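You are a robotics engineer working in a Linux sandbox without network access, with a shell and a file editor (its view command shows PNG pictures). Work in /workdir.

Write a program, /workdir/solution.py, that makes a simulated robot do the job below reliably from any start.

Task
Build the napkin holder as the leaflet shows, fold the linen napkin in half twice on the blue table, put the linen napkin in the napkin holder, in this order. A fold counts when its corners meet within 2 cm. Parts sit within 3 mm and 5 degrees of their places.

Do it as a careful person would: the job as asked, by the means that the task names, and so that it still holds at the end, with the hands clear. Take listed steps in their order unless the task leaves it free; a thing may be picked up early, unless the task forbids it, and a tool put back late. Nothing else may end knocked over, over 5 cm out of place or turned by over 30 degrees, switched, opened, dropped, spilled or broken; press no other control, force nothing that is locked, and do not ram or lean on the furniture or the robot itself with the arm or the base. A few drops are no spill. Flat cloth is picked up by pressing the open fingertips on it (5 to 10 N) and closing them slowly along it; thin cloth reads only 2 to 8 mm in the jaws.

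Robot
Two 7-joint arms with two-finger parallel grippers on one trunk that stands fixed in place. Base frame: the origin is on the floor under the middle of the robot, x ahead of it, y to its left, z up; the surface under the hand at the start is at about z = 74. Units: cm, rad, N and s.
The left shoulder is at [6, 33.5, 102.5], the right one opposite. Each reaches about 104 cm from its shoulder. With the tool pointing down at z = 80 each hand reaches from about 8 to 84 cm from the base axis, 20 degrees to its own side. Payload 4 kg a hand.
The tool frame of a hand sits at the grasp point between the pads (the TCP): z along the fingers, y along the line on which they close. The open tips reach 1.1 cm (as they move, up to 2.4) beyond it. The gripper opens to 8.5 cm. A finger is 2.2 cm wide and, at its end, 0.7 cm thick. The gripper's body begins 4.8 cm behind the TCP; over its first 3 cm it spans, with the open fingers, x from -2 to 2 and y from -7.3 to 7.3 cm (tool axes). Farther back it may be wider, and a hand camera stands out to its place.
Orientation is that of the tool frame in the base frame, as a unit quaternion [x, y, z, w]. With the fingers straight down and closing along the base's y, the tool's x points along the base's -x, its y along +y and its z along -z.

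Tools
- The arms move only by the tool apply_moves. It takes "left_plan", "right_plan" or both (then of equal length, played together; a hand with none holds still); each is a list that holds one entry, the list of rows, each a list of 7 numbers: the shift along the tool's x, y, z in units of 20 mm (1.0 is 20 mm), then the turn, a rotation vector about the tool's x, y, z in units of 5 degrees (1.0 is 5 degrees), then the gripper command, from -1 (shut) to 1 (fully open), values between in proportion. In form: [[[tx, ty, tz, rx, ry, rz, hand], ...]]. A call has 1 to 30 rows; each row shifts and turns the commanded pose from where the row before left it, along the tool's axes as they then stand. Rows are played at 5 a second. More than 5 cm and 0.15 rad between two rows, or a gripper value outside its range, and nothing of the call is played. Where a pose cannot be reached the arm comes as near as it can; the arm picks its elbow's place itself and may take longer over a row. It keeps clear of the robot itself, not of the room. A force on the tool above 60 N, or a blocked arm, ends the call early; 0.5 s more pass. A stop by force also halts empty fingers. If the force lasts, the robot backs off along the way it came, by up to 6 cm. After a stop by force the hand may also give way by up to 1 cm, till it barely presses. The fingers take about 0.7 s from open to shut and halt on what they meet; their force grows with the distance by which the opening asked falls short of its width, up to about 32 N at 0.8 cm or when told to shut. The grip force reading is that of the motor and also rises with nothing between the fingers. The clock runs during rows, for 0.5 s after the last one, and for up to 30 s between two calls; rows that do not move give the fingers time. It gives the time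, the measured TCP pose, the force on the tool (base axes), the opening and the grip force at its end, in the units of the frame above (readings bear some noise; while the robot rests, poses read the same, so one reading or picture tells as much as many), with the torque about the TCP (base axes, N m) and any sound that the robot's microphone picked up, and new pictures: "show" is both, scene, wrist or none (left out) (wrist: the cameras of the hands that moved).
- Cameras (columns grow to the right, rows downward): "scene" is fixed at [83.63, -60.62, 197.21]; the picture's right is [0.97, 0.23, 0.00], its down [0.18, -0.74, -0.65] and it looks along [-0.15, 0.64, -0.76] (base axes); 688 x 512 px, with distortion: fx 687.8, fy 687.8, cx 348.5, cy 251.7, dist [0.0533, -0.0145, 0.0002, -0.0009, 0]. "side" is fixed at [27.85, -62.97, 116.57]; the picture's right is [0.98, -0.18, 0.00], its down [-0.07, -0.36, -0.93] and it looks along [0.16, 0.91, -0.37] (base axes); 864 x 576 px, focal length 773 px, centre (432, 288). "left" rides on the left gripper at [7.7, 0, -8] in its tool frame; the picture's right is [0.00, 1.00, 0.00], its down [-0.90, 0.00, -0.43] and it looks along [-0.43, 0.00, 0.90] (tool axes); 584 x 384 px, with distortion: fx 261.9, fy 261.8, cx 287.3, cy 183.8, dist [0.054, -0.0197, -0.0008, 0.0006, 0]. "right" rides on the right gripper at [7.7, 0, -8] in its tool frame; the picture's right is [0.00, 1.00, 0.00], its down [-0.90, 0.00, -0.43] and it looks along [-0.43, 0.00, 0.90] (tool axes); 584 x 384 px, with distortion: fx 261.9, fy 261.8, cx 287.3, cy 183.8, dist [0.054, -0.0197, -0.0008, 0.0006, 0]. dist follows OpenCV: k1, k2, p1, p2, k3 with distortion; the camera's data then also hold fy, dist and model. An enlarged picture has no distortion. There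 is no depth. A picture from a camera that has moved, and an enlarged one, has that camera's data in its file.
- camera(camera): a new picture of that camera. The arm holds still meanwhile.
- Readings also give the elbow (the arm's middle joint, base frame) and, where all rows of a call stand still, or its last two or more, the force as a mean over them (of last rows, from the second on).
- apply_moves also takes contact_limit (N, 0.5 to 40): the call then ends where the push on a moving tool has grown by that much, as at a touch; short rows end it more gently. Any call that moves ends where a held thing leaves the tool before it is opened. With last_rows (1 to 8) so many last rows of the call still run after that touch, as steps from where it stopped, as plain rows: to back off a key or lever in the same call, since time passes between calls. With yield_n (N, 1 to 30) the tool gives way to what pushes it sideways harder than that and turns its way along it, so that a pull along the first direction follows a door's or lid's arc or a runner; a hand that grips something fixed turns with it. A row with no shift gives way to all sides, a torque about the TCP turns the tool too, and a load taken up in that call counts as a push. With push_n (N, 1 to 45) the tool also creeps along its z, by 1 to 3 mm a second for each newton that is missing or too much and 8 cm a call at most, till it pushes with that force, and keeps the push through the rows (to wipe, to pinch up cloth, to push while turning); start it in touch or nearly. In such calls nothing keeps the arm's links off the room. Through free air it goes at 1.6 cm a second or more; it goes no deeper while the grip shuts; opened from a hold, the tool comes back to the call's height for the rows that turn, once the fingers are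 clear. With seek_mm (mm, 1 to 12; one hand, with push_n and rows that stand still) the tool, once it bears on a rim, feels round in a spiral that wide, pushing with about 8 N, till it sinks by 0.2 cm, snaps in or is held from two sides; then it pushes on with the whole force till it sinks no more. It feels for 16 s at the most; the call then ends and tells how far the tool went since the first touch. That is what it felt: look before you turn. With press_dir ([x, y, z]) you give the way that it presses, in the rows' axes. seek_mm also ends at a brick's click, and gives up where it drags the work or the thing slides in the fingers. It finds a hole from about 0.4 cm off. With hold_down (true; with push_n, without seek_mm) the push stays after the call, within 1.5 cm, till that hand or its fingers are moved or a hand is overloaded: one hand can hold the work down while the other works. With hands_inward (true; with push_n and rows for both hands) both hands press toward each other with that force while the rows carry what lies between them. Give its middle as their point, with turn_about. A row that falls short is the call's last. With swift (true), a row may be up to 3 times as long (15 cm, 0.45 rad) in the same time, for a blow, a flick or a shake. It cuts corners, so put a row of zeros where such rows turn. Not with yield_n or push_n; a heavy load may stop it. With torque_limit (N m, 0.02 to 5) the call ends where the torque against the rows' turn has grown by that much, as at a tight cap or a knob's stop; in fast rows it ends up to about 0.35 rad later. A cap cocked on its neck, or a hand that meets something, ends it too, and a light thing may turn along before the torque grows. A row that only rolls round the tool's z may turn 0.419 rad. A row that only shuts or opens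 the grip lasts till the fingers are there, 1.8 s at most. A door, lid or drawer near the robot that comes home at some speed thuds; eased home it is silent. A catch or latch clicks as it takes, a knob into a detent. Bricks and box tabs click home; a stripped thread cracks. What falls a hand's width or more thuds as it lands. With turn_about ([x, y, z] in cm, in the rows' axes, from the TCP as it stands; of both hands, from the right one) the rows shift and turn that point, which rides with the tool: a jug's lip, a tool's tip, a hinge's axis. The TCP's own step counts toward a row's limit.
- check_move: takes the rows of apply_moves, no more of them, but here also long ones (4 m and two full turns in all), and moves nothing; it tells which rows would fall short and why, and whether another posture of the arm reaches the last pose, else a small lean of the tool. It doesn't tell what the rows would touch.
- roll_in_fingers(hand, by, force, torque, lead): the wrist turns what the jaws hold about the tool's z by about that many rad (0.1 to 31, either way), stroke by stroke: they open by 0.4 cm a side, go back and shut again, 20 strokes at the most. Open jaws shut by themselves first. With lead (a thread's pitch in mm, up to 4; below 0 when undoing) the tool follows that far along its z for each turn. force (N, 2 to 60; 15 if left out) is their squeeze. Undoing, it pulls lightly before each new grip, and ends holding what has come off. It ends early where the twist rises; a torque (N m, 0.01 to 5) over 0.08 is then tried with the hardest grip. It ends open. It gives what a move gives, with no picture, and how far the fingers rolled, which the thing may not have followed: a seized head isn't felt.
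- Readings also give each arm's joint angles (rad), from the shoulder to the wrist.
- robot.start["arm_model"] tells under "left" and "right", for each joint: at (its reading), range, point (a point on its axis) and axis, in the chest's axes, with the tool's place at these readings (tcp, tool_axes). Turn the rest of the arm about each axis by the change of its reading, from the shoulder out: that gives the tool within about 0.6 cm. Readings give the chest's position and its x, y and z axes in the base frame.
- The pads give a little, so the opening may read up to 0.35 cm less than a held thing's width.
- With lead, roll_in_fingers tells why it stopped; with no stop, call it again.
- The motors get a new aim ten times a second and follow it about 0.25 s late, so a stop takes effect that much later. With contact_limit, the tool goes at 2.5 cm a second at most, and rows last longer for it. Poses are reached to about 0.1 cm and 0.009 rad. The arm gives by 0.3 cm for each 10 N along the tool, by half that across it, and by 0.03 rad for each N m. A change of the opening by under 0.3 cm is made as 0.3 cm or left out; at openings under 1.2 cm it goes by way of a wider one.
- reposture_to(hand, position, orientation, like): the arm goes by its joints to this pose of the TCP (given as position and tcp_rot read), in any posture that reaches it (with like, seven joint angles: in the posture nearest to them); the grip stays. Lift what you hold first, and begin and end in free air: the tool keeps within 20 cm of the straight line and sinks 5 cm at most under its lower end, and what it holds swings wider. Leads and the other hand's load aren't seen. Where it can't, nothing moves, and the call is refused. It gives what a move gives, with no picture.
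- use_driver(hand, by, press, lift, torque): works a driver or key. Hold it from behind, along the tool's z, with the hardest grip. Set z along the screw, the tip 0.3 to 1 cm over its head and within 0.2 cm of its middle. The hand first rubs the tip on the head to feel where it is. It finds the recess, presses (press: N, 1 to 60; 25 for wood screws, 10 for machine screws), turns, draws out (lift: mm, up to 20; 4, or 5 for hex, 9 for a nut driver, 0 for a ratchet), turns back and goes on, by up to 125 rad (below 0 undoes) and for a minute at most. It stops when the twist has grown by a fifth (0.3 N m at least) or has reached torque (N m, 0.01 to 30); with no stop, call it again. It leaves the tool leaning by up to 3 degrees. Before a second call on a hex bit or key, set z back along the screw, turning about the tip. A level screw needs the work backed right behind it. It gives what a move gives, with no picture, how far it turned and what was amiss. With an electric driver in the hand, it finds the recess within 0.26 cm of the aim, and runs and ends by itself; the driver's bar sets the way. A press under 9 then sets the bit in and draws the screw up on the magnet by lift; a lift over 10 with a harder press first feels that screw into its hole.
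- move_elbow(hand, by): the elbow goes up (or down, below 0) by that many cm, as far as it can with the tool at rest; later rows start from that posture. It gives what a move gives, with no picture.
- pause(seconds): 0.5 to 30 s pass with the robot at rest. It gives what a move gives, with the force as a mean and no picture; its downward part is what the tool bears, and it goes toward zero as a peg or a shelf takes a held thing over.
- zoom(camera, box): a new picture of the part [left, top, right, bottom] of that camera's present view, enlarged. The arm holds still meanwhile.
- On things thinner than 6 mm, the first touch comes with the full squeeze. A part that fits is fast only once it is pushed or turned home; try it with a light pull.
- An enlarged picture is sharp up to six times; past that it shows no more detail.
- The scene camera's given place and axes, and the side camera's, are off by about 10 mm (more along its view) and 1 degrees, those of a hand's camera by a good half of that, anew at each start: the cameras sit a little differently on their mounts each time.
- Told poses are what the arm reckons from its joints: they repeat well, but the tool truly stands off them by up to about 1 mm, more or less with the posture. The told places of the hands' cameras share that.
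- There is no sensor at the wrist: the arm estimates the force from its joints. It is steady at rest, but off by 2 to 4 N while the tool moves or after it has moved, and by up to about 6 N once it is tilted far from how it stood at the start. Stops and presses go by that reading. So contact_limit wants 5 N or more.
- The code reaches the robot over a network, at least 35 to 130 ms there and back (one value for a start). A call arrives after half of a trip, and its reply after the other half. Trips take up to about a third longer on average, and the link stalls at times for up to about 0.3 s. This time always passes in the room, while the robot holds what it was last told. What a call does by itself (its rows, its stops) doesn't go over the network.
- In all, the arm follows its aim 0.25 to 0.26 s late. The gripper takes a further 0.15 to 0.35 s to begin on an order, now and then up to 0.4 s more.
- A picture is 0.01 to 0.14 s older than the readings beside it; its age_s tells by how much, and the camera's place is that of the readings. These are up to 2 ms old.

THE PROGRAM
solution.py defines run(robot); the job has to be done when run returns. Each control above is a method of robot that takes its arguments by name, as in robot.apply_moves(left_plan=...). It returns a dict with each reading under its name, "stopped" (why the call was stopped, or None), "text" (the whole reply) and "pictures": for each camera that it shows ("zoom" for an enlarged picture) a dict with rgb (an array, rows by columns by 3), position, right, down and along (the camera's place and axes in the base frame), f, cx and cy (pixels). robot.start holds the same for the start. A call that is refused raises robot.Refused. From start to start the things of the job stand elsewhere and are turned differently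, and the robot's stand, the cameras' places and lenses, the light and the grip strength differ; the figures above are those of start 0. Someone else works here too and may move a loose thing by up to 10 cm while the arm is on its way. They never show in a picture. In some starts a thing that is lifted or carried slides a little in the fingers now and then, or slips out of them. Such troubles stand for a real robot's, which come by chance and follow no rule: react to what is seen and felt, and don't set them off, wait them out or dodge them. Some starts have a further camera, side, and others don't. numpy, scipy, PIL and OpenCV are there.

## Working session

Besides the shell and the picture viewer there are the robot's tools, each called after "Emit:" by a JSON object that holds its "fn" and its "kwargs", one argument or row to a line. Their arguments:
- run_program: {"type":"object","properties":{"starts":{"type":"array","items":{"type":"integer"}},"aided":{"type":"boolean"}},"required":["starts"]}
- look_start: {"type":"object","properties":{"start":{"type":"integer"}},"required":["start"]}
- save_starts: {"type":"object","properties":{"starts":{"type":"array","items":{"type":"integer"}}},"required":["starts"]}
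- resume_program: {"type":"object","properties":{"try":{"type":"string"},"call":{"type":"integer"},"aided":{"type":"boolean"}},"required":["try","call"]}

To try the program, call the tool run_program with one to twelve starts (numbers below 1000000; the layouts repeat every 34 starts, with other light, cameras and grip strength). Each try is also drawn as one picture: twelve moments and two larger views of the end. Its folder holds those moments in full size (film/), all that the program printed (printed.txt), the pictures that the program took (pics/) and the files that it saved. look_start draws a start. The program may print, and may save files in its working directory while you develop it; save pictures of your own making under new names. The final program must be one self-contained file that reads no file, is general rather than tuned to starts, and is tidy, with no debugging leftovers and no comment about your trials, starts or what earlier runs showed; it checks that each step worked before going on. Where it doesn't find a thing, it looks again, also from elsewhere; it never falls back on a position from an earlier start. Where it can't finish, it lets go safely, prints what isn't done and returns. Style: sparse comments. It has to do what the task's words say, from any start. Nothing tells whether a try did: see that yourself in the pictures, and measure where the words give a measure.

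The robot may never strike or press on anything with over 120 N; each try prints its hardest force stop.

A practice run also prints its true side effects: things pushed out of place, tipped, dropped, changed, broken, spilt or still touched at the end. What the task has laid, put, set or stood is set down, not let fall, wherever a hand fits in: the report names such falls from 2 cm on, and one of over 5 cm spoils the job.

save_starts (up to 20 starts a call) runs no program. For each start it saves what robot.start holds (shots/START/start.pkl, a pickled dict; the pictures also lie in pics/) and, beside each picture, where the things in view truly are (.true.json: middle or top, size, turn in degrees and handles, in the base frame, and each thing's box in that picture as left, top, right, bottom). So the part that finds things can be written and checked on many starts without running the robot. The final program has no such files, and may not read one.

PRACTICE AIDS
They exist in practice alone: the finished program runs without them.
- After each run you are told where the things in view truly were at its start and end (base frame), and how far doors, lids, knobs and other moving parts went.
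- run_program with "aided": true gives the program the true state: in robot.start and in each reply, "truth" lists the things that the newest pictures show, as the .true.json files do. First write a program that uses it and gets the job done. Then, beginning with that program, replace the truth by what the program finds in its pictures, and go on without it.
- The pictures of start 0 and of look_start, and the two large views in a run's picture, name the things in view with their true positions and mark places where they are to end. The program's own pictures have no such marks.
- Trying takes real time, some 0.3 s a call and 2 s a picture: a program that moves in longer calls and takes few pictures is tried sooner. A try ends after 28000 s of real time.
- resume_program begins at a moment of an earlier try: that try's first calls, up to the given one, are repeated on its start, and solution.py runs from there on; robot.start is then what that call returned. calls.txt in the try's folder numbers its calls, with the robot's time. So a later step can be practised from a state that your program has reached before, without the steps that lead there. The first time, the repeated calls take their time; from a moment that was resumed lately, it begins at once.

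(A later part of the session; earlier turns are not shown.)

```bash
cd /workdir; cat src/cloth.py src/dbg.py exp_full.py ed.py mk.sh; cat sumry.py rl.py t10.py
```

```text
SIDE, BESIDE_EDGE, OVERHANG, PATIENCE = 35.5, 2.6, 3.8, 2600
X, Y = np.eye(2)


def tip_of(arm):
    return arm.p + arm.R[:, 2] * tip_reach(arm.opening)


def tip_pose(arm, tip, yaw, lean=(0.0, 0.0), way=None):
    """The pose with the shut fingertips at tip, leaning as given and then this way as far as the reach requires."""
    tip = np.asarray(tip, float)
    way = heading(arm.bearing(tip)) if way is None else way
    for a in sorted(np.arange(-25, 65) * 0.02, key=abs):
        R = down(yaw, np.asarray(lean) + way * a)
        p = tip - R[:, 2] * tip_reach(0)
        if -43 < arm.stretch(p, R) < -1 and arm.bend(p, R) < 1.9:
            break
    return p, R


def within(arm, p, R):
    """The pose, drawn back towards the shoulder as far as the reach requires."""
    return p - at(heading(arm.plane(p, R)), 0) * 1.1 * max(arm.stretch(p, R) + 0.7, 0), R


def raised(arm, z):
    return within(arm, at(arm.p, max(arm.p[2], z)), arm.R)


def apart(one, other):
    """Roughly the gap between two hands in these poses."""
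    balls = np.array([(0, 0, 0, 2.5), (0, 4, -6, 3.3), (0, -4, -6, 3.3), (7.7, 0, -9, 4), (0, 0, -14, 5.5), (0, 0, -22, 6), (0, 0, -31, 6.5), (0, 0, -40, 6.5)])
    a, b = (p + balls[:, :3] @ R.T for p, R in (one, other))
    return (np.linalg.norm(a[:, None] - b, axis=2) - balls[:, 3] - balls[:, 3:]).min()


def pinch_pose(arm, spot, yaw, width, least=0.0):
    """Open fingertips on the spot; the hand leans about the line on which they close, so that both touch."""
    outward = heading(yaw) @ heading(arm.bearing(spot))
    way = heading(yaw) * np.sign(outward) if abs(outward) > 0.4 or least else heading(arm.bearing(spot))
    R = tip_pose(arm, spot, yaw, way * least, way)[1]
    low_edge = at(R[:2, 0] * np.clip(-R[2, 0] * 8, -1, 1), -1.1 * abs(R[2, 0]) - (width / 2 + 0.5) * abs(R[2, 1]))
    return spot - low_edge - R[:, 2] * tip_reach(width), R


def jaw_pose(point, R, width, finger=1):
    """The pose with the pad of the lower (1) or the upper (-1) fingertip at this point."""
    return point + R[:, 1] * np.sign(R[2, 1]) * finger * width / 2 - R[:, 2] * tip_reach(width), R


def overhead(arm, centre, height, yaw=-QUARTER):
    """The pose from which the hand's camera has this point of the table in the middle of its free field."""
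    for a in np.arange(0, 0.8, 0.02):
        R = down(yaw, heading(arm.bearing(centre)) * a)
        ray = R @ [-0.25, 0, 0.99]
        p = at(centre, TABLE) + ray * height / ray[2] - R @ [7.7, 0, -8]
        if arm.stretch(p, R) < -1:
            break
    return p, R


def yellow(view):
    """From -1 to 1: the napkin against the blue top."""
    warm = (view.warm - np.interp(view.light, (480, 700), (0.14, 0.03))) / 0.05
    return np.clip(np.minimum(warm, (view.tint - 10) / 5), -1, 1).astype(np.float32)


def lemon(view):
    """From -1 to 1: the napkin against wood, which is redder."""
    hue = view.colour ** 2 @ [-1, 3, -2] / (view.light + 12)
    return np.clip((hue - np.interp(view.light, (600, 720), (0.28, 0.14))) / 0.05, -1, 1).astype(np.float32)


class Outline:
    """The napkin's outline on a level plane, anticlockwise in steps of STEP."""
    STEP = 0.2

    def __init__(self, grid, mask, known):
        contours, _ = cv2.findContours(mask.astype(np.uint8), cv2.RETR_EXTERNAL, cv2.CHAIN_APPROX_NONE)
        line = max(contours, key=cv2.contourArea)[:, 0, ::-1] * grid.cell + grid.lo
        line = ndimage.gaussian_filter1d(line, 1.0, axis=0, mode="wrap")
        area = cv2.contourArea(line.astype(np.float32), True)
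        line = np.vstack([line, line[:1]])[::1 if area > 0 else -1]
        run = np.r_[0, np.cumsum(np.linalg.norm(np.diff(line, axis=0), axis=1))]
        self.points = np.stack([np.interp(np.arange(0, run[-1], self.STEP), run, c) for c in line.T], 1)
        self.area, self.centre = abs(area), grid.xy[mask].mean(0)
        self.seen = grid.value(grid.grown(~known, 0.45), self.points, 1) < 0.5

    def along(self, k, by):
        return self.points[(k + np.round(np.asarray(by) / self.STEP).astype(int)) % len(self.points)]

    def inward(self, k):
        return perp(unit(self.along(k, 1.2) - self.along(k, -1.2)))

    def straight(self, k, sense, slack=0.35):
        """How far the outline runs straight from point k, and in which direction."""
        for length in np.arange(2.0, 40, 0.4):
            line = self.along(k, sense * np.arange(0.8, length + 0.5, self.STEP))
            way = unit(line[-1] - line[0])
            if np.abs((line - line[0]) @ perp(way)).max() > slack or not self.seen[(k + sense * int(length / self.STEP)) % len(self.seen)]:
                break
        return length, unit(self.along(k, sense * min(length, 8)) - self.along(k, sense * 0.8))

    def corners(self):
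        """Convex corners as (score, index); a square one that stands out between straight hems scores most."""
        ahead, behind = (np.roll(self.points, -s * 12, 0) - self.points for s in (1, -1))
        bend = wrap(np.arctan2(*ahead.T[::-1]) - np.arctan2(*-behind.T[::-1]))
        found = []
        for k in np.flatnonzero((bend == ndimage.maximum_filter1d(bend, 21, mode="wrap")) & (bend > 0.7) & self.seen):
            (a, one), (b, other) = self.straight(k, 1), self.straight(k, -1)
            found.append((min(a, b, 7) + 0.3 * min(max(a, b), 12) - 6 * abs(one @ other) + 0.4 * dist(self.points[k], self.centre), k))
        return sorted(found, reverse=True)

    def farthest(self, way):
        return int(np.argmax(self.points @ way))

    def hem(self, through, way, half=2.0):
        """Where the outline crosses the line through a point, going this way."""
        d = self.points - through
        along = (d @ way)[(np.abs(d @ perp(way)) < half) & (d @ way > 0)]
        if not len(along):
            raise Mishap("the napkin does not lie where it should")
        return through + way * np.median(along[along > along.max() - 2.5])

    def frame(self, way):
        """The middle, the axis nearest to this way and the two extents of the enclosing rectangle."""
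        centre, _, degrees = cv2.minAreaRect(self.points.astype(np.float32))
        axis = spun(way, wrap(math.radians(degrees) - angle_of(way), QUARTER))
        return np.array(centre), axis, np.ptp(self.points @ axis), np.ptp(self.points @ perp(axis))

import pickle, traceback, time
ORDER = []
T0 = time.time()
NAP = False
LOG = open('log.txt', 'w')
VIEWS = []
np.set_printoptions(precision=2, suppress=True, linewidth=200)
def log(*a):
    print(*a, file=LOG, flush=True)
def truth(rig, name):
    return [t for t in rig.last.get('truth', []) if t['name'] == name and 'centre' in t]
def nap(rig):
    t = truth(rig, 'linen napkin')
    return t[0] if t else None
def st(rig, tag, arms='L'):
    o = f"[{rig.last['t']:.0f}s c{rig.calls} v{len(VIEWS)-1}] {tag}"
    for a in (rig.left, rig.right):
        if a.name[0].upper() in arms:
            o += f" {a.name[0].upper()} p={a.p} F={a.force} w={a.opening} gf={a.read('grip_force')}"
    n = nap(rig)
    if n and NAP: o += f" nap={n['own_corners']} open={n['lies_open']} top={n['top_z']}"
    log(o)
Rig.calls = 0
_call = Rig.call
def call(self, name, **kw):
    r = _call(self, name, **kw); self.calls += 1
    if 'short' in r['text'] or 'reach' in r['text']: log('   TEXT', ' | '.join(l for l in r['text'].split('\n') if 'short' in l or 'reach' in l)[:300], self.left.q, self.right.q, self.left.p, self.right.p, [x.name+':'+str(x.lineno) for x in traceback.extract_stack()[-6:-2]])
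    if r.get('stopped') and ('force on the tool changed' not in r['stopped'] or 'contact_limit' not in kw): log('   STOP', r['stopped'][:200])
    if 'seek_mm' in kw: log('   SEEK', r['text'][:260].replace('\n', ' '))
    return r
Rig.call = call
_look = Arm.look
def look(self):
    v = _look(self); pic = dict(self.rig.last['pictures'][self.name]); pic['rgb'] = None
    VIEWS.append(dict(arm=self.name, pic=pic, opening=self.opening, p=self.p, R=self.R, fix=self.fix, cast=self.cast, truth=self.rig.last.get('truth'), call=self.rig.calls))
    cv2.imwrite(f'v{len(VIEWS)-1:03d}.png', v.rgb[..., ::-1])
    pickle.dump(VIEWS, open('views.pkl', 'wb'))
    return v
Arm.look = look
def err(rig, box):
    name, per = {21.2: ('side slat', 180), 2.0: ('corner post', 90), 27.8: ('napkin holder', 90)}[box.size[0]]
    T = truth(rig, name)
    if not T: return f'at {box.centre}'
    t = min(T, key=lambda t: dist(t['centre'], box.centre))
    return f"err {box.centre - t['centre']} {wrap(math.degrees(box.yaw) - t['yaw'], per):.0f} tilt {t['tilt']}/{math.degrees(math.acos(min(1,abs(box.axes[2,2])))):.1f}"
def dbg(tag, self, *a):
    if tag == 'strays':
        for t, b, sh, sc, r in a[0][:3]: log(f'   stray {t:.2f} {sh:.2f} {sc:.2f}', b.centre, b.axes[2])
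        return
    rig = self.rig
    if tag == 'cal': st(rig, f'cal {a[0]:.2f} {a[1][:, :3].ravel()} {err(rig, self.base)}', '')
    elif tag == 'parts':
        st(rig, 'parts ' + ' '.join(f'{b.size[0]}{b.centre}' for b in self.loose), '')
        T = {tuple(t['centre']): t for w in VIEWS[-9:] for t in w['truth'] or [] if t['name'] in ('side slat', 'corner post') and 'centre' in t}
        for t in T.values():
            if all(dist(t['centre'], b.centre) > 0.5 for b in self.loose + self.seated()): log('   TRUE', t['name'], t['centre'], t['yaw'], t['tilt'])
        VIEWS[-1]['state'] = dict(base=self.base.__dict__, known=[b.__dict__ for b in self.loose + self.seated()], filled=list(self.filled)); pickle.dump(VIEWS, open('views.pkl', 'wb'))
    elif tag in ('base', 'part'): st(rig, f'{tag} {a[1]:.2f} {err(rig, a[0])}', '')
    elif tag == 'grasp':
        h = self.held_box(); VIEWS[-1]['held'] = (self.held.size, self.held.centre, self.held.axes)
        st(rig, f'{tag} {a[1]:.2f} {err(rig, a[0])} moved {a[0].centre - h.centre} {np.degrees(rotvec(h.axes.T @ a[0].axes))}', '')
    elif tag == 'hover': st(rig, f'hover {self.held_box().centre - a[0].centre} lean {np.linalg.norm(split(self.arm.R)[1]):.2f}')
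    elif tag == 'seek': st(rig, f'seek {self.held_box().centre - a[0].centre}')
    elif tag == 'press': st(rig, f'press {a[1]:.2f}')
    elif tag == 'lifted': st(rig, tag)
    elif tag == 'seen':
        o = a[0]; M, n, l, w = o.frame(X); VIEWS[-1]['outline'] = o.points; pickle.dump(VIEWS, open('views.pkl', 'wb'))
        st(rig, f'seen area {o.area / SIDE ** 2:.3f} M {M} a {angle_of(n):.2f} size {l:.2f} {w:.2f} hidden {np.sum(~o.seen)} {K(rig)}', '')
    elif tag == 'pinched': st(rig, 'pinched ' + ' '.join(f'{arm.name[0]} {tip_of(arm)} lean {np.linalg.norm(split(R)[1]):.2f} F {arm.force[2]} w {arm.opening}' for arm, (p, R) in a[0].items()), '')
    elif tag in ('hung', 'in', 'end', 'got', 'combed'):
        if rig.last.get('truth') is not None: rig.left.look(); rig.right.look() if tag not in ('hung', 'combed') else 0
        st(rig, f'{tag} w {rig.left.opening} {rig.right.opening} {K(rig)}' + (f' tip {tip_of(rig.right)}' if tag == 'got' else ''), '')
    elif tag == 'took':
        if rig.last.get('truth') is not None: rig.left.look()
        n = nap(rig); k = np.array(n['own_corners'])[ORDER] if n and ORDER else None
        st(rig, f"took w {rig.left.opening} {rig.right.opening} tips {tip_of(rig.left)} {tip_of(rig.right)} K {str(k.tolist()).replace(' ','') if k is not None else ''} top {n and n['top_z']}", '')
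    elif tag == 'flat':
        n = nap(rig)
        if n:
            k = np.array(n['own_corners'])[:, :2]; ORDER[:] = [int(np.argmax(k @ w)) for w in ((-1, -1), (1, -1), (1, 1), (-1, 1))]
    elif tag == 'mishap': ORDER[:] = []; st(rig, f'mishap {a[0]} w {rig.left.opening} {rig.right.opening}', '')
    elif tag == 'stowed':
        o = a[0]; st(rig, 'stowed ' + (f"area {o.area / SIDE ** 2:.3f} size {o.frame(X)[2]:.2f} {o.frame(X)[3]:.2f} off {o.frame(X)[0] - self.base.centre[:2]} out {np.abs((o.points - self.base.centre[:2]) @ self.base.axes[:2, :2]).max():.1f}" if o else 'none') + f' {K(rig)}', '')
    elif tag == 'lowest': st(rig, f'lowest {a[0]} {a[1]:.2f} {K(rig)}', '')
    else: st(rig, tag + ' ' + ' '.join(map(str, a)), '')
def K(rig):
    n = nap(rig)
    if not n: return ''
    k = np.array(n['own_corners']); d = sorted(dist(k[i], k[j]) for i in range(4) for j in range(i))
    if ORDER:
        k = k[ORDER]
        if d[-1] > 20: return f"F1 near {(k[0] - k[1]).round(1)} far {(k[3] - k[2]).round(1)} z {k[:, 2]}"
        c = (k - k.mean(0)).round(1)
        return f"F2 max {d[-1]:.1f} x {c[:, 0]} y {c[:, 1]} z {k[:, 2]} top {n['top_z']}"
    return f"K {str(k.tolist()).replace(' ','')} pairs {d[0]:.1f} {d[1]:.1f} max {d[-1]:.1f} top {n['top_z']}"
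_legs = Arm.legs
def legs(self, goals, level=False):
    out = _legs(self, goals, level)
    if self.opening < 1.1 and self.opening > 0.05 and max(abs(l.change) for l in out) > 3.3: log('   LONG ROLL', self.name, [round(l.change, 1) for l in out], [x.name+':'+str(x.lineno) for x in traceback.extract_stack()[-6:-2]])
    return out
Arm.legs = legs

_run = run
def run(robot):
    global PATIENCE
    PATIENCE = 760
    log(time.ctime())
    try: _run(robot)
    except Exception: log(traceback.format_exc())
    log('DONE', time.ctime())
_lay = Folder.lay_out
def lay_out(self):
    _lay(self); log('lane', self.lane, self.near, self.base.centre, round(wrap(self.base.yaw, QUARTER), 2), time.ctime())
Folder.lay_out = lay_out
def sub(f,a,b,n=1):
    f='src/'+f+'.py'; s=open(f).read(); assert s.count(a)==n,(f,a,s.count(a)); open(f,'w').write(s.replace(a,b))
def between(f,a,b,new):
    f='src/'+f+'.py'; s=open(f).read(); i=s.index(a); j=s.index(b,i+1) if b else len(s); open(f,'w').write(s[:i]+new+s[j:])
cat src/base.py src/vision.py src/parts.py src/stray.py src/build.py src/cloth.py src/fold.py src/dbg.py "$@" > solution.py; python3 -m py_compile solution.py
import sys,re,glob
run=sys.argv[1]; mode=sys.argv[2] if len(sys.argv)>2 else 'f'
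for d in sorted(glob.glob(f'runs/{run}_start*'),key=lambda d:int(d.split('start')[1])):
    L=open(d+'/log.txt').read().split('\n'); s=d.split('start')[1]
    head=' '.join(l.split(' Fri')[0].split(' Sat')[0][:26] for l in L if l.startswith(('variant','lane')))
    if mode=='s':
        o=[]
        for l in L:
            m=re.match(r'\[(\d+)s c(\d+) v(\d+)\] (\S+) ?(.*)',l)
            if m:
                t,r=m[4],m[5]
                if t=='seen': o.append(f"v{m[3]}:{float(r.split()[1]):.2f}")
                elif t=='round': o.append('D' if int(r) else 'S')
                elif t=='mishap': o.append('!'+r.replace('the napkin was ','')[:9]+r[r.rfind(' w '):].replace(' w ','/').replace(' ','/'))
                elif t=='sweep': o.append('~'+r.split(',')[0][1:])
                elif t=='flat': o.append('FLAT')
                elif t=='end': o.append('END')
            elif 'TEXT' in l: o.append('T'+l.split()[1][0]+''.join(re.findall(r'joint (\d)',l)))
            elif 'Trouble:' in l or 'Error' in l: o.append(l[-30:])
        print(s,head,' '.join(o))
    else:
        print('==',s,head); pin=''
        for l in L:
            m=re.match(r'\[(\d+)s c(\d+) v(\d+)\] (\S+) ?(.*)',l)
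            if not m: continue
            t,r=m[4],m[5]
            if t=='pinched': pin='pin '+' '.join(f'{a}/{b}' for a,b in re.findall(r'lean (\S+) F \S+ w (\S+)',r))
            if t=='unjam': pin+=' U'+r
            k=re.search(r'F[12] .*',r)
            if k and t in('hung','seen','end'):
                sz=re.search(r'size (\S+ \S+)',r); kk=re.sub(r' +',' ',k[0]).replace('[ ','[').replace(' ]',']')
                if 'F1' in kk: kk=kk.split(' z ')[0]
                else: kk=kk.split(' z ')[0] if t=='hung' else kk.split(' top')[0]
                if t=='hung' and 'F1' in kk: continue
                print(f' c{m[2]} v{m[3]}',t,sz[1] if sz else pin if t=='hung' else '',kk)
import sys,re
for d in sys.argv[1:]:
    print('==',d); L=open(f'runs/{d}/log.txt').read().split('\n'); n=0; prev=''
    for l in L:
        n=n+1 if l.startswith('   stray') else 0
        if n>2: continue
        l=re.sub(r'array\(|\)|np.float64\(','',l); l=re.sub(r'(\d\.\d\d)\d+',r'\1',l); l=re.sub(r' +',' ',l); l=re.sub(r' c\d+ ',' ',l)
        if ' parts ' in l: print(l.split('parts')[0],'parts',l.count('21.2['),l.count('2.0['))
        elif 'lifted' in l:
            if 'shift' in prev or prev=='L1': print('   ',l.split('p=')[1].split(' gf')[0]); prev='L1' if 'shift' in prev else ''; continue
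        elif re.search('DROP|stray|TRUE|shift|TEXT|Error|LONG|seen|pinched',l) or 'STOP' in l and 'sank' not in l: print(l[:150])
        elif 'press' in l and abs(float(l.split('press ')[1].split()[0]))>0.25: print(l[:30])
        elif re.search(r'\] (part|base) 0\.[0-5]',l): print(l[:60])
        if 'STOP' not in l and 'TEXT' not in l: prev=l
exec(open('mock.py').read())
for k in range(24):
    rig,b=setup(k); VERBOSE=k==0
    base=b.base; skew=wrap(base.yaw,QUARTER); base=base.shifted((0,0,-skew)); c=base.footprint(); sh=min(c[:,1].max()-17,c[:,1].min()-b.room.right+0.2); b.base=base.shifted((0,-max(sh,0),0))
    f=Folder(b); worst={}
    play=rig.play
    slab=Box(np.array([80,200,3.]),(f.near+40,40,72.5),np.eye(3))
    def spy(paths,**kw):
        name=[x.name for x in traceback.extract_stack() if x.name in ('slide','scoop','fold_twice','lay_in','drop_flaps')]
        for a,ps in paths.items():
            for p,R,w in ps:
                key=name[0][:4]+(name[-1][:4] if len(name)>1 else '')+a.name[0] if name else 'x'; worst[key]=round(min(worst.get(key,99),f.clearance((p,R),w)),1)
                if 'scoop' in name and k==0:
                    P=hand_points(p,R,w,True); g=slab.gap(P); worst['T'+key]=round(min(worst.get('T'+key,99),g.min()),2)
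                    if g.min()<0.5: print(key,p,R.T@(P[np.argmin(g)]-p),g.min())
                worst['S']=round(min(worst.get('S',99),a.stretch(p,R)+45),1)
        return play(paths,**kw)
    rig.play=spy; y=f.lane+2.5
    for a in f.hands: a.go(*tip_pose(a,(f.near+15,35 if a is f.left else 0,95),-2))
    worst.clear()
    def see(h,*a,**k): return rect(f,(f.near+14,y+9),18.4,18.3) if h==34 else rect(f,(f.near+(L-3.8)/2+0.3,y+9),L-3.8,18.3)
    f.see=see
    L=35.5; f.fold_twice(rect(f,(f.near+19.5,y+9),36.2,18.3))
    f.right.go(*f.parked)
    L=17.75; f.lay_in(rect(f,(f.near+23,y+9),18.4,18.3))
    print(k,round(rig.last['t']),round(f.near,1),round(f.lane,1),round(f.track,1),b.base.centre[:2].round(1),{k:float(v) for k,v in worst.items() if v<1.5})
```

```bash
cd /workdir; for d in runs/061_start*; do echo "== $d"; grep -E "corner |took|mishap|stowed|STOP|flat|F2" $d/log.txt | grep -v sank | sed -E 's/array\(|\)//g; s/ +/ /g' | sed -E 's/tips.*K /K /' | cut -c1-200 | grep -v "F1" | head -30; done 2>&1 | head -230
```

```text
== runs/061_start102
 STOP stopped in row 3 (right hand: the held thing left the tool; the commanded pose is now the measured one
[474s c248 v44] mishap the napkin was not carried as planned w 0.21 0.0
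 STOP stopped in row 3 (right hand: the held thing left the tool; the commanded pose is now the measured one
[506s c262 v47] mishap the napkin was not carried as planned w 0.21 0.0
 STOP stopped in row 3 (right hand: the held thing left the tool; the commanded pose is now the measured one
 STOP stopped in row 2 (left hand: the held thing left the tool; the commanded pose is now the measured one
[570s c291 v52] mishap the napkin was not carried as planned w 0.0 3.99
[727s c358 v64] mishap the first fold is not even w 8.47 2.13
== runs/061_start104
 STOP stopped in row 2 (left hand: the held thing left the tool; the commanded pose is now the measured one
[378s c216 v39] mishap the napkin was not carried as planned w 0.0 0.15
[465s c253 v47] mishap a pinch came up empty w 0.0 0.19
 STOP stopped in row 1 (left hand: the held thing left the tool; the commanded pose is now the measured one
[771s c391 v77] corner [30.38 41.54] [65.88 41.39] 17.66 4.0
[790s c396 v78] took w 0.19 0.19 K [[31.6,40.9,75.8],[31.4,40.8,75.7],[66.1,41.2,74.1],[66.1,41.4,74.4]] top 76.2
[798s c399 v79] took w 0.19 0.19 K [[64.7,40.7,76.0],[65.6,40.5,76.0],[65.8,41.5,74.1],[65.8,41.7,74.4]] top 77.6
[804s c403 v80] took w 0.19 3.19 K [[64.7,40.8,76.1],[65.5,40.6,76.0],[65.8,41.5,74.1],[65.8,41.7,74.3]] top 76.1
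[815s c407 v81] seen area 0.256 M [57.6 32.23] a 0.05 size 18.23 18.66 hidden 0 F2 max 0.8 x [-0.3 -0. 0.2 0.2] y [ 0. -0.5 0.1 0.3] z [74.6 74.6 74.1 74.5] top 75.4
 STOP stopped in row 1 (left hand: the held thing left the tool; the commanded pose is now the measured one
[837s c418 v83] seen area 0.249 M [48.58 32.06] a -0.06 size 18.60 17.97 hidden 0 F2 max 0.9 x [-0.1 0.5 -0.1 -0.3] y [-0.4 -0. 0.1 0.2] z [74.5 74.5 74.1 74.5] top 75.4
 STOP stopped in row 1 (left hand: the held thing left the tool; the commanded pose is now the measured one
[851s c425 v84] seen area 0.194 M [41.99 32.15] a 0.00 size 14.10 18.00 hidden 89 F2 max 1.1 x [-0.1 0.4 0.1 -0.4] y [-0.3 -0. 0.2 0.2] z [74. 74.1 73.1 73.9] top 75.2
[851s c425 v84] corner [30.69 40.5 ] [48.69 40.81] 17.1 3.7
[869s c430 v85] took w 0.28 0.37 K [[32.5,40.6,76.3],[32.9,40.9,76.4],[32.2,40.8,76.3],[32.2,41.0,76.4]] top 76.4
[873s c432 v86] took w 0.28 0.37 K [[39.7,40.9,99.8],[39.8,41.2,99.6],[39.6,40.8,100.5],[39.6,41.1,100.3]] top 100.9
[881s c435 v87] took w 0.28 0.37 K [[60.4,12.2,79.8],[60.1,12.5,79.9],[61.0,11.8,80.2],[60.6,12.1,80.1]] top 80.2
[895s c441 v88] stowed area 0.248 size 18.29 18.19 off [0.35 0.85] out 10.1 F2 max 0.8 x [-0.1 -0. 0.1 0.1] y [-0.2 -0.1 0.2 0. ] z [76.1 76. 76.7 76.3] top 77.1
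== runs/061_start106
 TRUE corner post [47.1, 63.3, 76.4] -107.0 0
[511s c269 v57] corner [30.36 44.44] [65.86 44.23] 17.7 4.04
[531s c274 v58] took w 0.24 0.2 K [[31.4,44.2,75.9],[31.4,43.7,75.7],[66.2,44.1,74.1],[66.0,44.2,74.3]] top 76.2
[540s c277 v59] took w 0.24 0.2 K [[64.8,43.9,76.2],[65.4,43.4,76.0],[65.9,44.4,74.1],[65.7,44.6,74.3]] top 77.5
[546s c281 v60] took w 0.24 3.23 K [[64.8,43.9,76.2],[65.4,43.5,75.9],[65.9,44.4,74.1],[65.7,44.6,74.3]] top 76.2
[556s c285 v61] seen area 0.255 M [57.86 35.08] a 0.08 size 18.10 18.70 hidden 0 F2 max 0.7 x [-0.4 -0.2 0.3 0.1] y [ 0. -0.3 0. 0.2] z [74.3 74.4 74.1 74.3] top 75.4
[578s c296 v63] seen area 0.254 M [48.72 34.76] a -0.04 size 18.37 18.15 hidden 0 F2 max 0.6 x [-0. 0.2 -0. -0.1] y [-0.3 -0.2 0.3 0.2] z [74.3 74.3 74.1 74.2] top 75.3
[593s c303 v64] seen area 0.191 M [41.8 34.83] a 0.00 size 13.77 18.01 hidden 91 F2 max 1.7 x [-0.3 -0.2 0.5 0. ] y [-0.2 -0.2 0.3 0.1] z [73.4 73.6 72.1 72.5] top 75.3
[593s c303 v64] corner [30.52 43.32] [48.29 43.54] 17.4 3.88
[612s c308 v65] took w 0.28 0.0 K [[33.8,46.0,77.4],[33.8,45.8,77.4],[33.1,46.0,76.8],[33.3,46.0,77.0]] top 77.4
[637s c318 v66] seen area 0.190 M [41.26 36.37] a -0.11 size 14.70 18.16 hidden 92 F2 max 0.5 x [ 0.1 0.1 -0.1 -0. ] y [ 0.1 0. -0.2 0. ] z [74. 74.1 73.7 73.8] top 75.3
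[637s c318 v66] corner [31.55 46.45] [49.2 44.26] 17.62 2.85
[650s c325 v67] seen area 0.171 M [41.18 36.8 ] a 0.00 size 12.45 18.00 hidden 91 F2 max 1.4 x [-0.4 -0.4 0.7 0.2] y [ 0.1 -0.1 -0.1 0. ] z [71.7 71.8 70.9 71.1] top 75.3
[650s c325 v67] corner [29.27 45.45] [47.03 45.6 ] 17.25 5.14
 STOP stopped in row 5 (left hand: the force on the tool passed its limit at 60 N (the readings are from after the stop; the commanded pose is now the measured one
[667s c330 v68] took w 0.32 0.64 K [[30.5,45.1,76.0],[30.4,45.0,76.0],[32.7,44.6,75.7],[31.2,44.2,75.5]] top 76.6
[670s c332 v69] took w 0.32 0.36 K [[38.4,44.3,100.1],[38.4,44.3,100.0],[38.2,44.8,98.0],[38.2,43.7,99.1]] top 100.5
[679s c335 v70] took w 0.32 0.36 K [[62.1,12.4,79.6],[61.9,12.5,79.5],[60.3,13.1,78.8],[61.6,12.2,78.6]] top 79.6
[691s c341 v71] stowed area 0.244 size 18.41 18.15 off [0.69 1.42] out 11.1 F2 max 4.0 x [ 0.8 0.8 -2. 0.3] y [ 0.2 0.2 0.2 -0.7] z [76.4 76.1 79. 77.4] top 79.0
== runs/061_start109
 TRUE corner post [45.2, 62.5, 76.4] 84.0 0
 TRUE corner post [40.1, 53.5, 76.4] -38.0 0
 STOP stopped in row 6 (left hand: the held thing left the tool; the commanded pose is now the measured one
 TRUE corner post [40.2, 40.5, 76.4] -43.0 0
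 TRUE corner post [50.8, 40.1, 76.4] 176.0 0
 TRUE corner post [40.1, 53.5, 76.4] -38.0 0
 STOP stopped in row 7 (left hand: the held thing left the tool; the commanded pose is now the measured one
 TRUE corner post [40.2, 40.5, 76.4] -43.0 0
 TRUE corner post [52.3, 50.9, 76.4] 81.0 0
 TRUE corner post [40.1, 53.5, 76.4] -38.0 0
 TRUE corner post [52.3, 50.9, 76.4] 81.0 0
 TRUE corner post [40.1, 53.5, 76.4] -38.0 0
 TRUE corner post [40.1, 53.5, 76.4] -38.0 0
 STOP stopped in row 6 (left hand: the held thing left the tool; the commanded pose is now the measured one
 TRUE corner post [44.9, 44.7, 75.0] -79.0 90
 STOP stopped in row 1 (left hand: the held thing left the tool; the commanded pose is now the measured one
[778s c428 v92] corner [30.54 50.44] [66.04 50.23] 17.85 3.76
[798s c433 v93] took w 0.17 0.19 K [[32.7,49.9,75.9],[31.8,49.3,75.6],[66.0,50.2,74.1],[66.7,50.3,74.1]] top 75.9
[824s c443 v94] corner [30.55 50.44] [66.05 50.23] 18.0 3.74
[843s c448 v95] took w 0.19 0.19 K [[32.4,50.0,75.8],[31.5,49.2,75.5],[66.0,50.2,74.1],[66.7,50.3,74.1]] top 76.0
[852s c451 v96] took w 0.19 0.19 K [[64.1,49.6,76.0],[65.6,49.0,75.7],[65.7,50.7,74.1],[66.4,50.9,74.1]] top 77.3
[859s c455 v97] took w 0.19 3.19 K [[64.1,49.7,76.1],[65.6,49.0,75.8],[65.3,50.5,74.1],[66.0,50.8,74.1]] top 76.4
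[870s c459 v98] seen area 0.246 M [59.29 40.33] a 0.18 size 17.68 18.43 hidden 0 F2 max 2.1 x [-0.6 0.6 -0.3 0.4] y [-0.4 -0.6 0.3 0.6] z [75.6 75. 74.1 74.1] top 76.3
[892s c470 v100] seen area 0.232 M [48.53 40.37] a -0.14 size 18.71 16.84 hidden 0 F2 max 1.7 x [ 0.2 0.2 -0.1 -0.4] y [-0.9 0.7 -0.3 0.4] z [75.2 74.5 74.1 74.2] top 76.8
 STOP stopped in row 1 (left hand: the held thing left the tool; the commanded pose is now the measured one
[906s c477 v101] seen area 0.175 M [42.05 40.75] a 0.00 size 14.10 16.60 hidden 79 F2 max 2.0 x [ 0.1 0.1 0.2 -0.3] y [-0.8 0.7 -0.4 0.3] z [74.7 73.8 72.7 73.3] top 76.9
[906s c477 v101] corner [30.08 48.3 ] [48.2 48.56] 15.6 4.21
[926s c482 v102] took w 0.31 0.0 K [[31.9,47.2,75.8],[32.2,48.2,76.2],[31.6,48.1,76.0],[31.6,48.6,76.3]] top 77.2
[951s c492 v103] seen area 0.178 M [41.5 40.72] a -0.05 size 13.87 17.60 hidden 86 F2 max 1.8 x [ 0.1 -0.1 0.4 -0.3] y [-0.8 0.4 -0.1 0.6] z [74.6 74.8 73.1 73.7] top 76.3
[951s c492 v103] corner [30.28 49.82] [48.37 48.61] 16.66 4.02
== runs/061_start111
[264s c169 v30] mishap a pinch came up empty w 0.0 8.51
[477s c259 v47] mishap a pinch came up empty w 0.21 0.0
[679s c334 v60] corner [30.7 49.99] [66.2 49.78] 17.55 3.71
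[698s c339 v61] took w 0.21 0.21 K [[31.8,49.9,76.0],[30.9,49.4,75.7],[65.8,49.9,74.1],[66.6,49.7,74.1]] top 76.3
[707s c342 v62] took w 0.21 0.21 K [[64.9,49.7,76.3],[66.4,49.3,76.2],[65.8,50.4,74.1],[66.6,50.3,74.1]] top 77.3
[715s c346 v63] took w 0.21 3.19 K [[64.9,49.7,76.3],[66.4,49.3,76.2],[65.3,49.1,74.1],[66.1,48.9,74.1]] top 76.3
[725s c350 v64] seen area 0.261 M [57.63 40.54] a 0.03 size 18.29 19.05 hidden 0 F2 max 1.5 x [-0.4 0.5 -0.5 0.4] y [ 0.8 0.1 -0.4 -0.6] z [74.1 74.1 74.1 74.1] top 75.7
[748s c361 v66] seen area 0.263 M [48.87 40.02] a -0.00 size 19.00 18.45 hidden 0 F2 max 1.6 x [-0.8 -0.2 0.4 0.6] y [-0.4 0.4 -0.4 0.4] z [74.1 74.1 74.1 74.1] top 75.6
[763s c368 v67] seen area 0.205 M [42.29 40. ] a 0.00 size 14.65 18.20 hidden 92 F2 max 1.6 x [-0.8 -0.1 0.4 0.6] y [-0.3 0.4 -0.4 0.4] z [73.4 73.4 73.4 73.4] top 75.4
[763s c368 v67] corner [30.81 48.75] [49.21 48.75] 17.7 3.6
[782s c373 v68] took w 0.25 0.21 K [[32.3,49.7,76.4],[33.1,50.3,76.8],[33.1,49.2,76.2],[33.7,50.1,76.5]] top 77.0
[807s c383 v69] seen area 0.201 M [41.74 40.42] a -0.08 size 15.08 18.29 hidden 93 F2 max 1.4 x [-0.7 -0.1 0.2 0.6] y [-0.2 0.4 -0.5 0.3] z [73.4 73.6 73.7 73.8] top 75.4
[807s c383 v69] corner [31.23 50.28] [49.56 48.53] 17.83 3.18
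[821s c390 v70] seen area 0.188 M [41.71 40.7 ] a -0.00 size 13.50 18.30 hidden 93 F2 max 1.4 x [-0.4 -0.2 0.3 0.2] y [-0.3 0.3 -0.4 0.4] z [71.3 71.9 71.7 72.3] top 75.2
[821s c390 v70] corner [29.62 49.64] [48.01 49.5 ] 17.84 4.8
[840s c395 v71] took w 0.32 0.32 K [[30.0,49.0,75.8],[30.5,49.5,76.1],[31.1,48.6,75.6],[31.3,49.4,75.9]] top 76.4
[843s c397 v72] took w 0.32 0.32 K [[38.6,48.1,100.7],[38.7,48.9,100.5],[38.5,48.1,99.7],[38.6,49.1,99.6]] top 100.7
[852s c400 v73] took w 0.36 0.36 K [[59.7,17.6,79.5],[59.2,18.3,80.0],[59.1,17.8,78.9],[58.4,18.4,79.6]] top 80.0
[867s c406 v74] stowed area 0.227 size 17.26 18.19 off [0.41 0.94] out 10.2 F2 max 1.5 x [ 0.6 0. -0.3 -0.5] y [-0.5 0.4 -0.4 0.5] z [76.5 76.2 76.5 76.6] top 78.1
== runs/061_start113
 TRUE corner post [71.2, 39.2, 76.4] 159.0 0
[465s c290 v62] corner [30.62 42.16] [66.11 42.97] 17.37 3.87
[475s c292 v62] mishap the hands did not get under the napkin's end w 7.52 6.55
[681s c383 v80] corner [30.67 43. ] [66.17 42.56] 17.37 3.83
[700s c388 v81] took w 0.21 0.21 K [[32.1,42.8,75.9],[31.9,42.7,75.8],[66.6,42.3,74.1],[66.2,42.8,74.3]] top 76.4
[708s c391 v82] took w 0.21 0.21 K [[64.6,42.3,76.3],[65.5,42.0,76.2],[66.6,42.5,74.1],[66.1,42.9,74.3]] top 77.7
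[714s c395 v83] took w 0.21 3.23 K [[64.7,42.3,76.3],[65.6,42.1,76.2],[66.6,42.6,74.1],[66.1,42.9,74.3]] top 76.6
[724s c399 v84] seen area 0.249 M [58.08 33.45] a 0.05 size 18.01 18.69 hidden 0 F2 max 1.5 x [-0.5 -0. 0.5 0. ] y [ 0. -0.3 -0.1 0.3] z [75.1 75.1 74.1 74.4] top 76.6
[746s c410 v86] seen area 0.256 M [48.61 32.98] a -0.02 size 18.75 18.17 hidden 0 F2 max 1.4 x [-0.1 0.2 0.2 -0.3] y [-0.5 -0. 0.5 0.1] z [75.1 75.1 74.1 74.3] top 76.6
[760s c417 v87] seen area 0.201 M [42.1 33. ] a 0.00 size 14.40 18.10 hidden 91 F2 max 1.8 x [-0.3 0. 0.5 -0.2] y [-0.5 -0.1 0.5 0.1] z [74.4 74.5 73.1 73.6] top 76.4
[760s c417 v87] corner [30.69 41.85] [48.85 41.72] 17.55 3.8
[770s c419 v87] mishap the hands did not get under the napkin's end w 7.52 6.51
== runs/061_start114
 STOP stopped in row 24 (right hand: the held thing left the tool; the commanded pose is now the measured one
[341s c200 v36] mishap the napkin was not carried as planned w 0.15 0.04
[383s c218 v39] mishap a pinch came up empty w 0.0 8.51
[501s c274 v50] mishap a pinch came up empty w 0.0 4.07
[667s c340 v62] mishap a pinch came up empty w 0.18 0.0
== runs/061_start116
[385s c217 v38] mishap the napkin was not carried as planned w 0.04 3.96
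[595s c307 v56] corner [25.5 50.03] [61. 50.43] 17.59 3.96
[614s c312 v57] took w 0.24 0.2 K [[26.2,49.8,76.0],[26.3,49.8,75.9],[61.2,50.4,74.1],[60.9,50.9,74.4]] top 76.1
[623s c315 v58] took w 0.24 0.2 K [[60.3,50.0,76.3],[60.8,49.9,76.3],[61.2,50.6,74.1],[60.8,51.1,74.5]] top 77.0
[630s c319 v59] took w 0.24 3.2 K [[60.3,50.0,76.3],[60.8,49.9,76.3],[61.2,50.6,74.1],[60.8,51.1,74.5]] top 76.3
[640s c323 v60] seen area 0.249 M [53.14 41.38] a 0.09 size 17.81 18.40 hidden 0 F2 max 0.8 x [-0.1 0. 0.1 -0.2] y [-0.2 -0.3 0. 0.5] z [74.4 74.5 74.1 74.3] top 75.5
[663s c334 v62] seen area 0.251 M [43.58 41.11] a -0.02 size 18.46 18.10 hidden 0 F2 max 0.8 x [ 0.2 0.3 0.1 -0.5] y [-0.1 0. 0.2 -0.1] z [74.4 74.5 74.1 74.3] top 75.5
[678s c341 v63] seen area 0.191 M [37.08 41.08] a 0.00 size 13.85 17.85 hidden 91 F2 max 0.9 x [ 0.1 0.2 0.2 -0.5] y [-0. -0. 0.2 -0.1] z [73.7 73.9 73.1 73.4] top 75.3
[678s c341 v63] corner [25.63 49.65] [43.5 49.8] 17.25 3.82
[697s c346 v64] took w 0.24 0.0 K [[29.3,52.4,76.7],[29.1,52.1,76.8],[28.2,52.4,75.4],[28.3,52.1,76.7]] top 77.1
[722s c356 v65] seen area 0.187 M [36.26 42.41] a -0.15 size 14.98 17.94 hidden 91 F2 max 0.7 x [ 0.4 0.1 -0.1 -0.4] y [ 0.1 0. -0.2 0. ] z [74.2 74.2 73.9 74. ] top 75.2
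[722s c356 v65] corner [26.8 52.79] [44.46 49.88] 17.55 2.66
[736s c363 v66] seen area 0.168 M [36.3 42.8] a 0.00 size 12.30 18.00 hidden 90 F2 max 1.5 x [-0.4 -0.5 0.6 0.2] y [ 0.2 -0. -0. -0. ] z [72.2 72.1 71.1 71. ] top 75.2
[736s c363 v66] corner [24.02 51.6 ] [41.88 51.57] 17.4 5.44
[754s c368 v67] took w 0.32 0.36 K [[26.3,51.6,76.3],[26.0,51.6,76.3],[26.1,51.1,76.0],[25.8,51.2,76.1]] top 76.7
[758s c370 v68] took w 0.32 0.36 K [[33.1,51.4,99.3],[33.2,51.2,99.6],[33.0,50.7,99.5],[33.1,50.7,99.7]] top 99.8
[766s c373 v69] took w 0.32 0.4 K [[56.2,20.0,80.4],[56.4,20.0,80.4],[56.7,19.5,80.0],[56.9,19.5,80.1]] top 80.4
[780s c379 v70] stowed area 0.257 size 18.46 18.40 off [-0.7 0.58] out 10.3 F2 max 0.9 x [-0.4 0.4 -0.1 0. ] y [ 0.2 -0.1 -0. -0. ] z [76.3 76.3 76.4 76.2] top 78.1
== runs/061_start120
[416s c235 v42] corner [30.36 42.02] [65.86 41.84] 17.39 3.98
[435s c240 v43] took w 0.2 0.2 K [[31.6,41.7,75.9],[31.6,41.5,75.7],[66.3,41.2,74.1],[66.0,41.6,74.4]] top 76.3
[443s c243 v44] took w 0.2 0.2 K [[64.8,41.4,76.1],[65.3,41.1,76.0],[66.2,41.5,74.1],[65.9,42.0,74.4]] top 77.5
[450s c247 v45] took w 0.2 3.2 K [[64.7,41.4,76.2],[65.3,41.2,76.1],[66.2,41.5,74.1],[65.9,42.0,74.4]] top 76.2
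[460s c251 v46] seen area 0.255 M [57.82 32.64] a 0.07 size 18.11 18.80 hidden 0 F2 max 1.1 x [-0.5 -0.3 0.5 0.3] y [ 0.2 -0. -0.3 0.2] z [74.3 74.6 74.1 74.3] top 75.4
 STOP stopped in row 1 (left hand: the held thing left the tool; the commanded pose is now the measured one
[482s c262 v48] seen area 0.253 M [48.28 32.4 ] a -0.04 size 18.61 18.26 hidden 0 F2 max 1.1 x [-0.2 -0. 0.4 -0.1] y [-0.5 -0.2 0.5 0.2] z [74.3 74.6 74.1 74.3] top 75.5
[496s c269 v49] seen area 0.200 M [41.99 32.38] a 0.00 size 14.21 18.15 hidden 93 F2 max 1.8 x [-0.3 -0.2 0.8 -0.2] y [-0.4 -0.3 0.4 0.3] z [73.8 74.3 73. 73.7] top 75.5
[496s c269 v49] corner [30.68 41.25] [48.69 41.25] 17.55 3.66
[514s c274 v50] took w 0.2 0.0 K [[33.4,42.4,76.7],[33.6,42.3,77.0],[33.5,43.1,76.2],[33.4,42.9,76.9]] top 77.0
[540s c284 v51] seen area 0.191 M [40.86 32.87] a -0.16 size 14.98 18.35 hidden 94 F2 max 0.9 x [-0.2 -0.1 0.3 -0.1] y [-0.3 -0.3 0.3 0.4] z [74.1 74.5 73.9 74.1] top 75.3
[540s c284 v51] corner [31.55 43.6 ] [49.33 40.5 ] 17.91 2.79
[553s c291 v52] seen area 0.172 M [40.94 33.4 ] a -0.01 size 12.30 18.33 hidden 92 F2 max 2.0 x [-0.5 -0.7 1. 0.1] y [-0.3 -0.3 0.4 0.3] z [71.6 72. 71.3 71.2] top 75.4
[553s c291 v52] corner [28.78 42.38] [46.79 42.28] 17.55 5.56
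[566s c298 v53] seen area 0.199 M [41.94 33.5 ] a 0.00 size 14.10 18.30 hidden 92 F2 max 1.4 x [-0.1 -0.1 0.4 -0.1] y [-0.3 -0.3 0.3 0.4] z [73.6 74. 72.9 73.7] top 75.5
[566s c298 v53] corner [30.58 42.3 ] [48.59 42.3 ] 17.7 3.76
[585s c303 v54] took w 0.24 0.16 K [[33.0,43.1,76.6],[33.2,43.1,76.6],[33.3,43.7,76.5],[33.1,43.7,76.7]] top 76.7
[609s c313 v55] seen area 0.180 M [40.35 33.59] a -0.18 size 14.35 18.31 hidden 94 F2 max 1.4 x [-0.2 -0.2 0.6 -0.1] y [-0.2 -0.3 0.2 0.4] z [73.5 73.9 73. 73.5] top 75.4
[609s c313 v55] corner [30.95 44.48] [48.67 41.14] 17.99 3.39
[623s c320 v56] seen area 0.175 M [41.03 34.18] a -0.02 size 12.58 18.31 hidden 92 F2 max 1.8 x [-0.4 -0.6 0.9 0.1] y [-0.2 -0.3 0.3 0.3] z [71.7 72. 71.3 71.4] top 75.3
[623s c320 v56] corner [29. 43.31] [47.01 43.03] 17.7 5.34
[623s c320 v56] mishap the napkin's end could not be taken w 8.48 6.48
== runs/061_start126
 STOP stopped in row 6 (left hand: the held thing left the tool; the commanded pose is now the measured one
[367s c220 v38] mishap the napkin was not carried as planned w 0.0 0.16
[700s c377 v68] mishap the first fold is not even w 8.53 2.08
== runs/061_start129
 STOP stopped in row 2 (left hand: the held thing left the tool; the commanded pose is now the measured one
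[569s c304 v55] mishap the napkin was not carried as planned w 0.0 4.0
[731s c375 v70] mishap the first fold is not even w 8.53 1.83
== runs/061_start133
[494s c263 v48] corner [21.12 51.14] [56.61 50.32] 17.41 3.37
[504s c265 v48] mishap the hands did not get under the napkin's end w 7.52 6.52
[712s c353 v65] corner [20.73 51.04] [56.23 50.83] 17.85 3.76
[731s c358 v66] took w 0.2 0.0 K [[22.0,51.2,76.1],[21.5,50.1,75.6],[56.3,51.1,74.1],[56.4,50.9,74.1]] top 76.1
[757s c368 v67] corner [20.74 51.41] [56.23 50.8 ] 18.0 3.76
[767s c370 v67] mishap the hands did not get under the napkin's end w 7.52 6.55
```

```bash
cd /workdir; grep -h "^lane" runs/05[5-9]_start*/log.txt runs/06*_start*/log.txt | awk '{printf "%.2f\n",$3}' | sort -n | uniq -c | awk '{printf "%s(%s) ",$2,$1}'; echo; grep -n "self.near" src/parts.py src/build.py | head -20; grep -B1 -A2 "did not get under" runs/061_start113/log.txt runs/061_start133/log.txt | cut -c1-220; cat runs/061_start113/calls.txt | sed -n 288,294p | cut -c1-300
```

```text
24.45(6) 24.46(4) 24.49(2) 29.32(3) 29.44(3) 29.45(9) 29.54(1) 29.55(5) 29.56(7) 29.62(3) 34.30(3) 34.34(3) 34.39(5) 34.40(3) 34.41(5) 34.42(3) 34.43(3) 34.44(3) 34.46(3) 34.50(3) 34.57(5) 46.76(15) 
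src/parts.py:224:        self.near = float(front[np.abs(front - np.percentile(front, 30)) < 0.5].mean()) - RIM
src/parts.py:228:        self.top = np.all((grid.xy > (self.near + 0.5, self.right)) & (grid.xy < (self.near + 64, 100)), -1) & (self.leaflet_gap(level) > 0.3)
src/parts.py:243:        likely = (np.abs(grid.xy[..., 0] - self.near - 44) < 14) & (np.abs(grid.xy[..., 1] - 45) < 25)
runs/061_start113/log.txt-[465s c290 v62] corner [30.62 42.16] [66.11 42.97] 17.37 3.87
runs/061_start113/log.txt:[475s c292 v62] mishap the hands did not get under the napkin's end w 7.52 6.55
runs/061_start113/log.txt-[490s c296 v63] base 0.93 err [ 0.04 -0.02  0.  ] 0 tilt 0/0.0
runs/061_start113/log.txt-lane 22.802392959594727 34.498494983277645 [53.04  4.98 74.9 ] -0.07 Fri Dec 25 23:19:06 2026
--
runs/061_start113/log.txt-[760s c417 v87] corner [30.69 41.85] [48.85 41.72] 17.55 3.8
runs/061_start113/log.txt:[770s c419 v87] mishap the hands did not get under the napkin's end w 7.52 6.51
runs/061_start113/log.txt-DONE Fri Dec 25 23:29:45 2026
--
runs/061_start133/log.txt-[494s c263 v48] corner [21.12 51.14] [56.61 50.32] 17.41 3.37
runs/061_start133/log.txt:[504s c265 v48] mishap the hands did not get under the napkin's end w 7.52 6.52
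runs/061_start133/log.txt-[519s c269 v49] base 0.93 err [-0.12  0.16  0.  ] -1 tilt 0/0.0
runs/061_start133/log.txt-lane 31.210664749145508 24.49246153846157 [47.38 13.96 74.9 ] 0.03 Fri Dec 25 23:19:56 2026
--
runs/061_start133/log.txt-[757s c368 v67] corner [20.74 51.41] [56.23 50.8 ] 18.0 3.76
runs/061_start133/log.txt:[767s c370 v67] mishap the hands did not get under the napkin's end w 7.52 6.55
runs/061_start133/log.txt-DONE Fri Dec 25 23:28:43 2026
288 461.9 s apply_moves
289 465.2 s apply_moves
290 465.3 s camera
291 471.2 s apply_moves
292 474.8 s apply_moves
293 481.3 s apply_moves
294 484.0 s apply_moves
```

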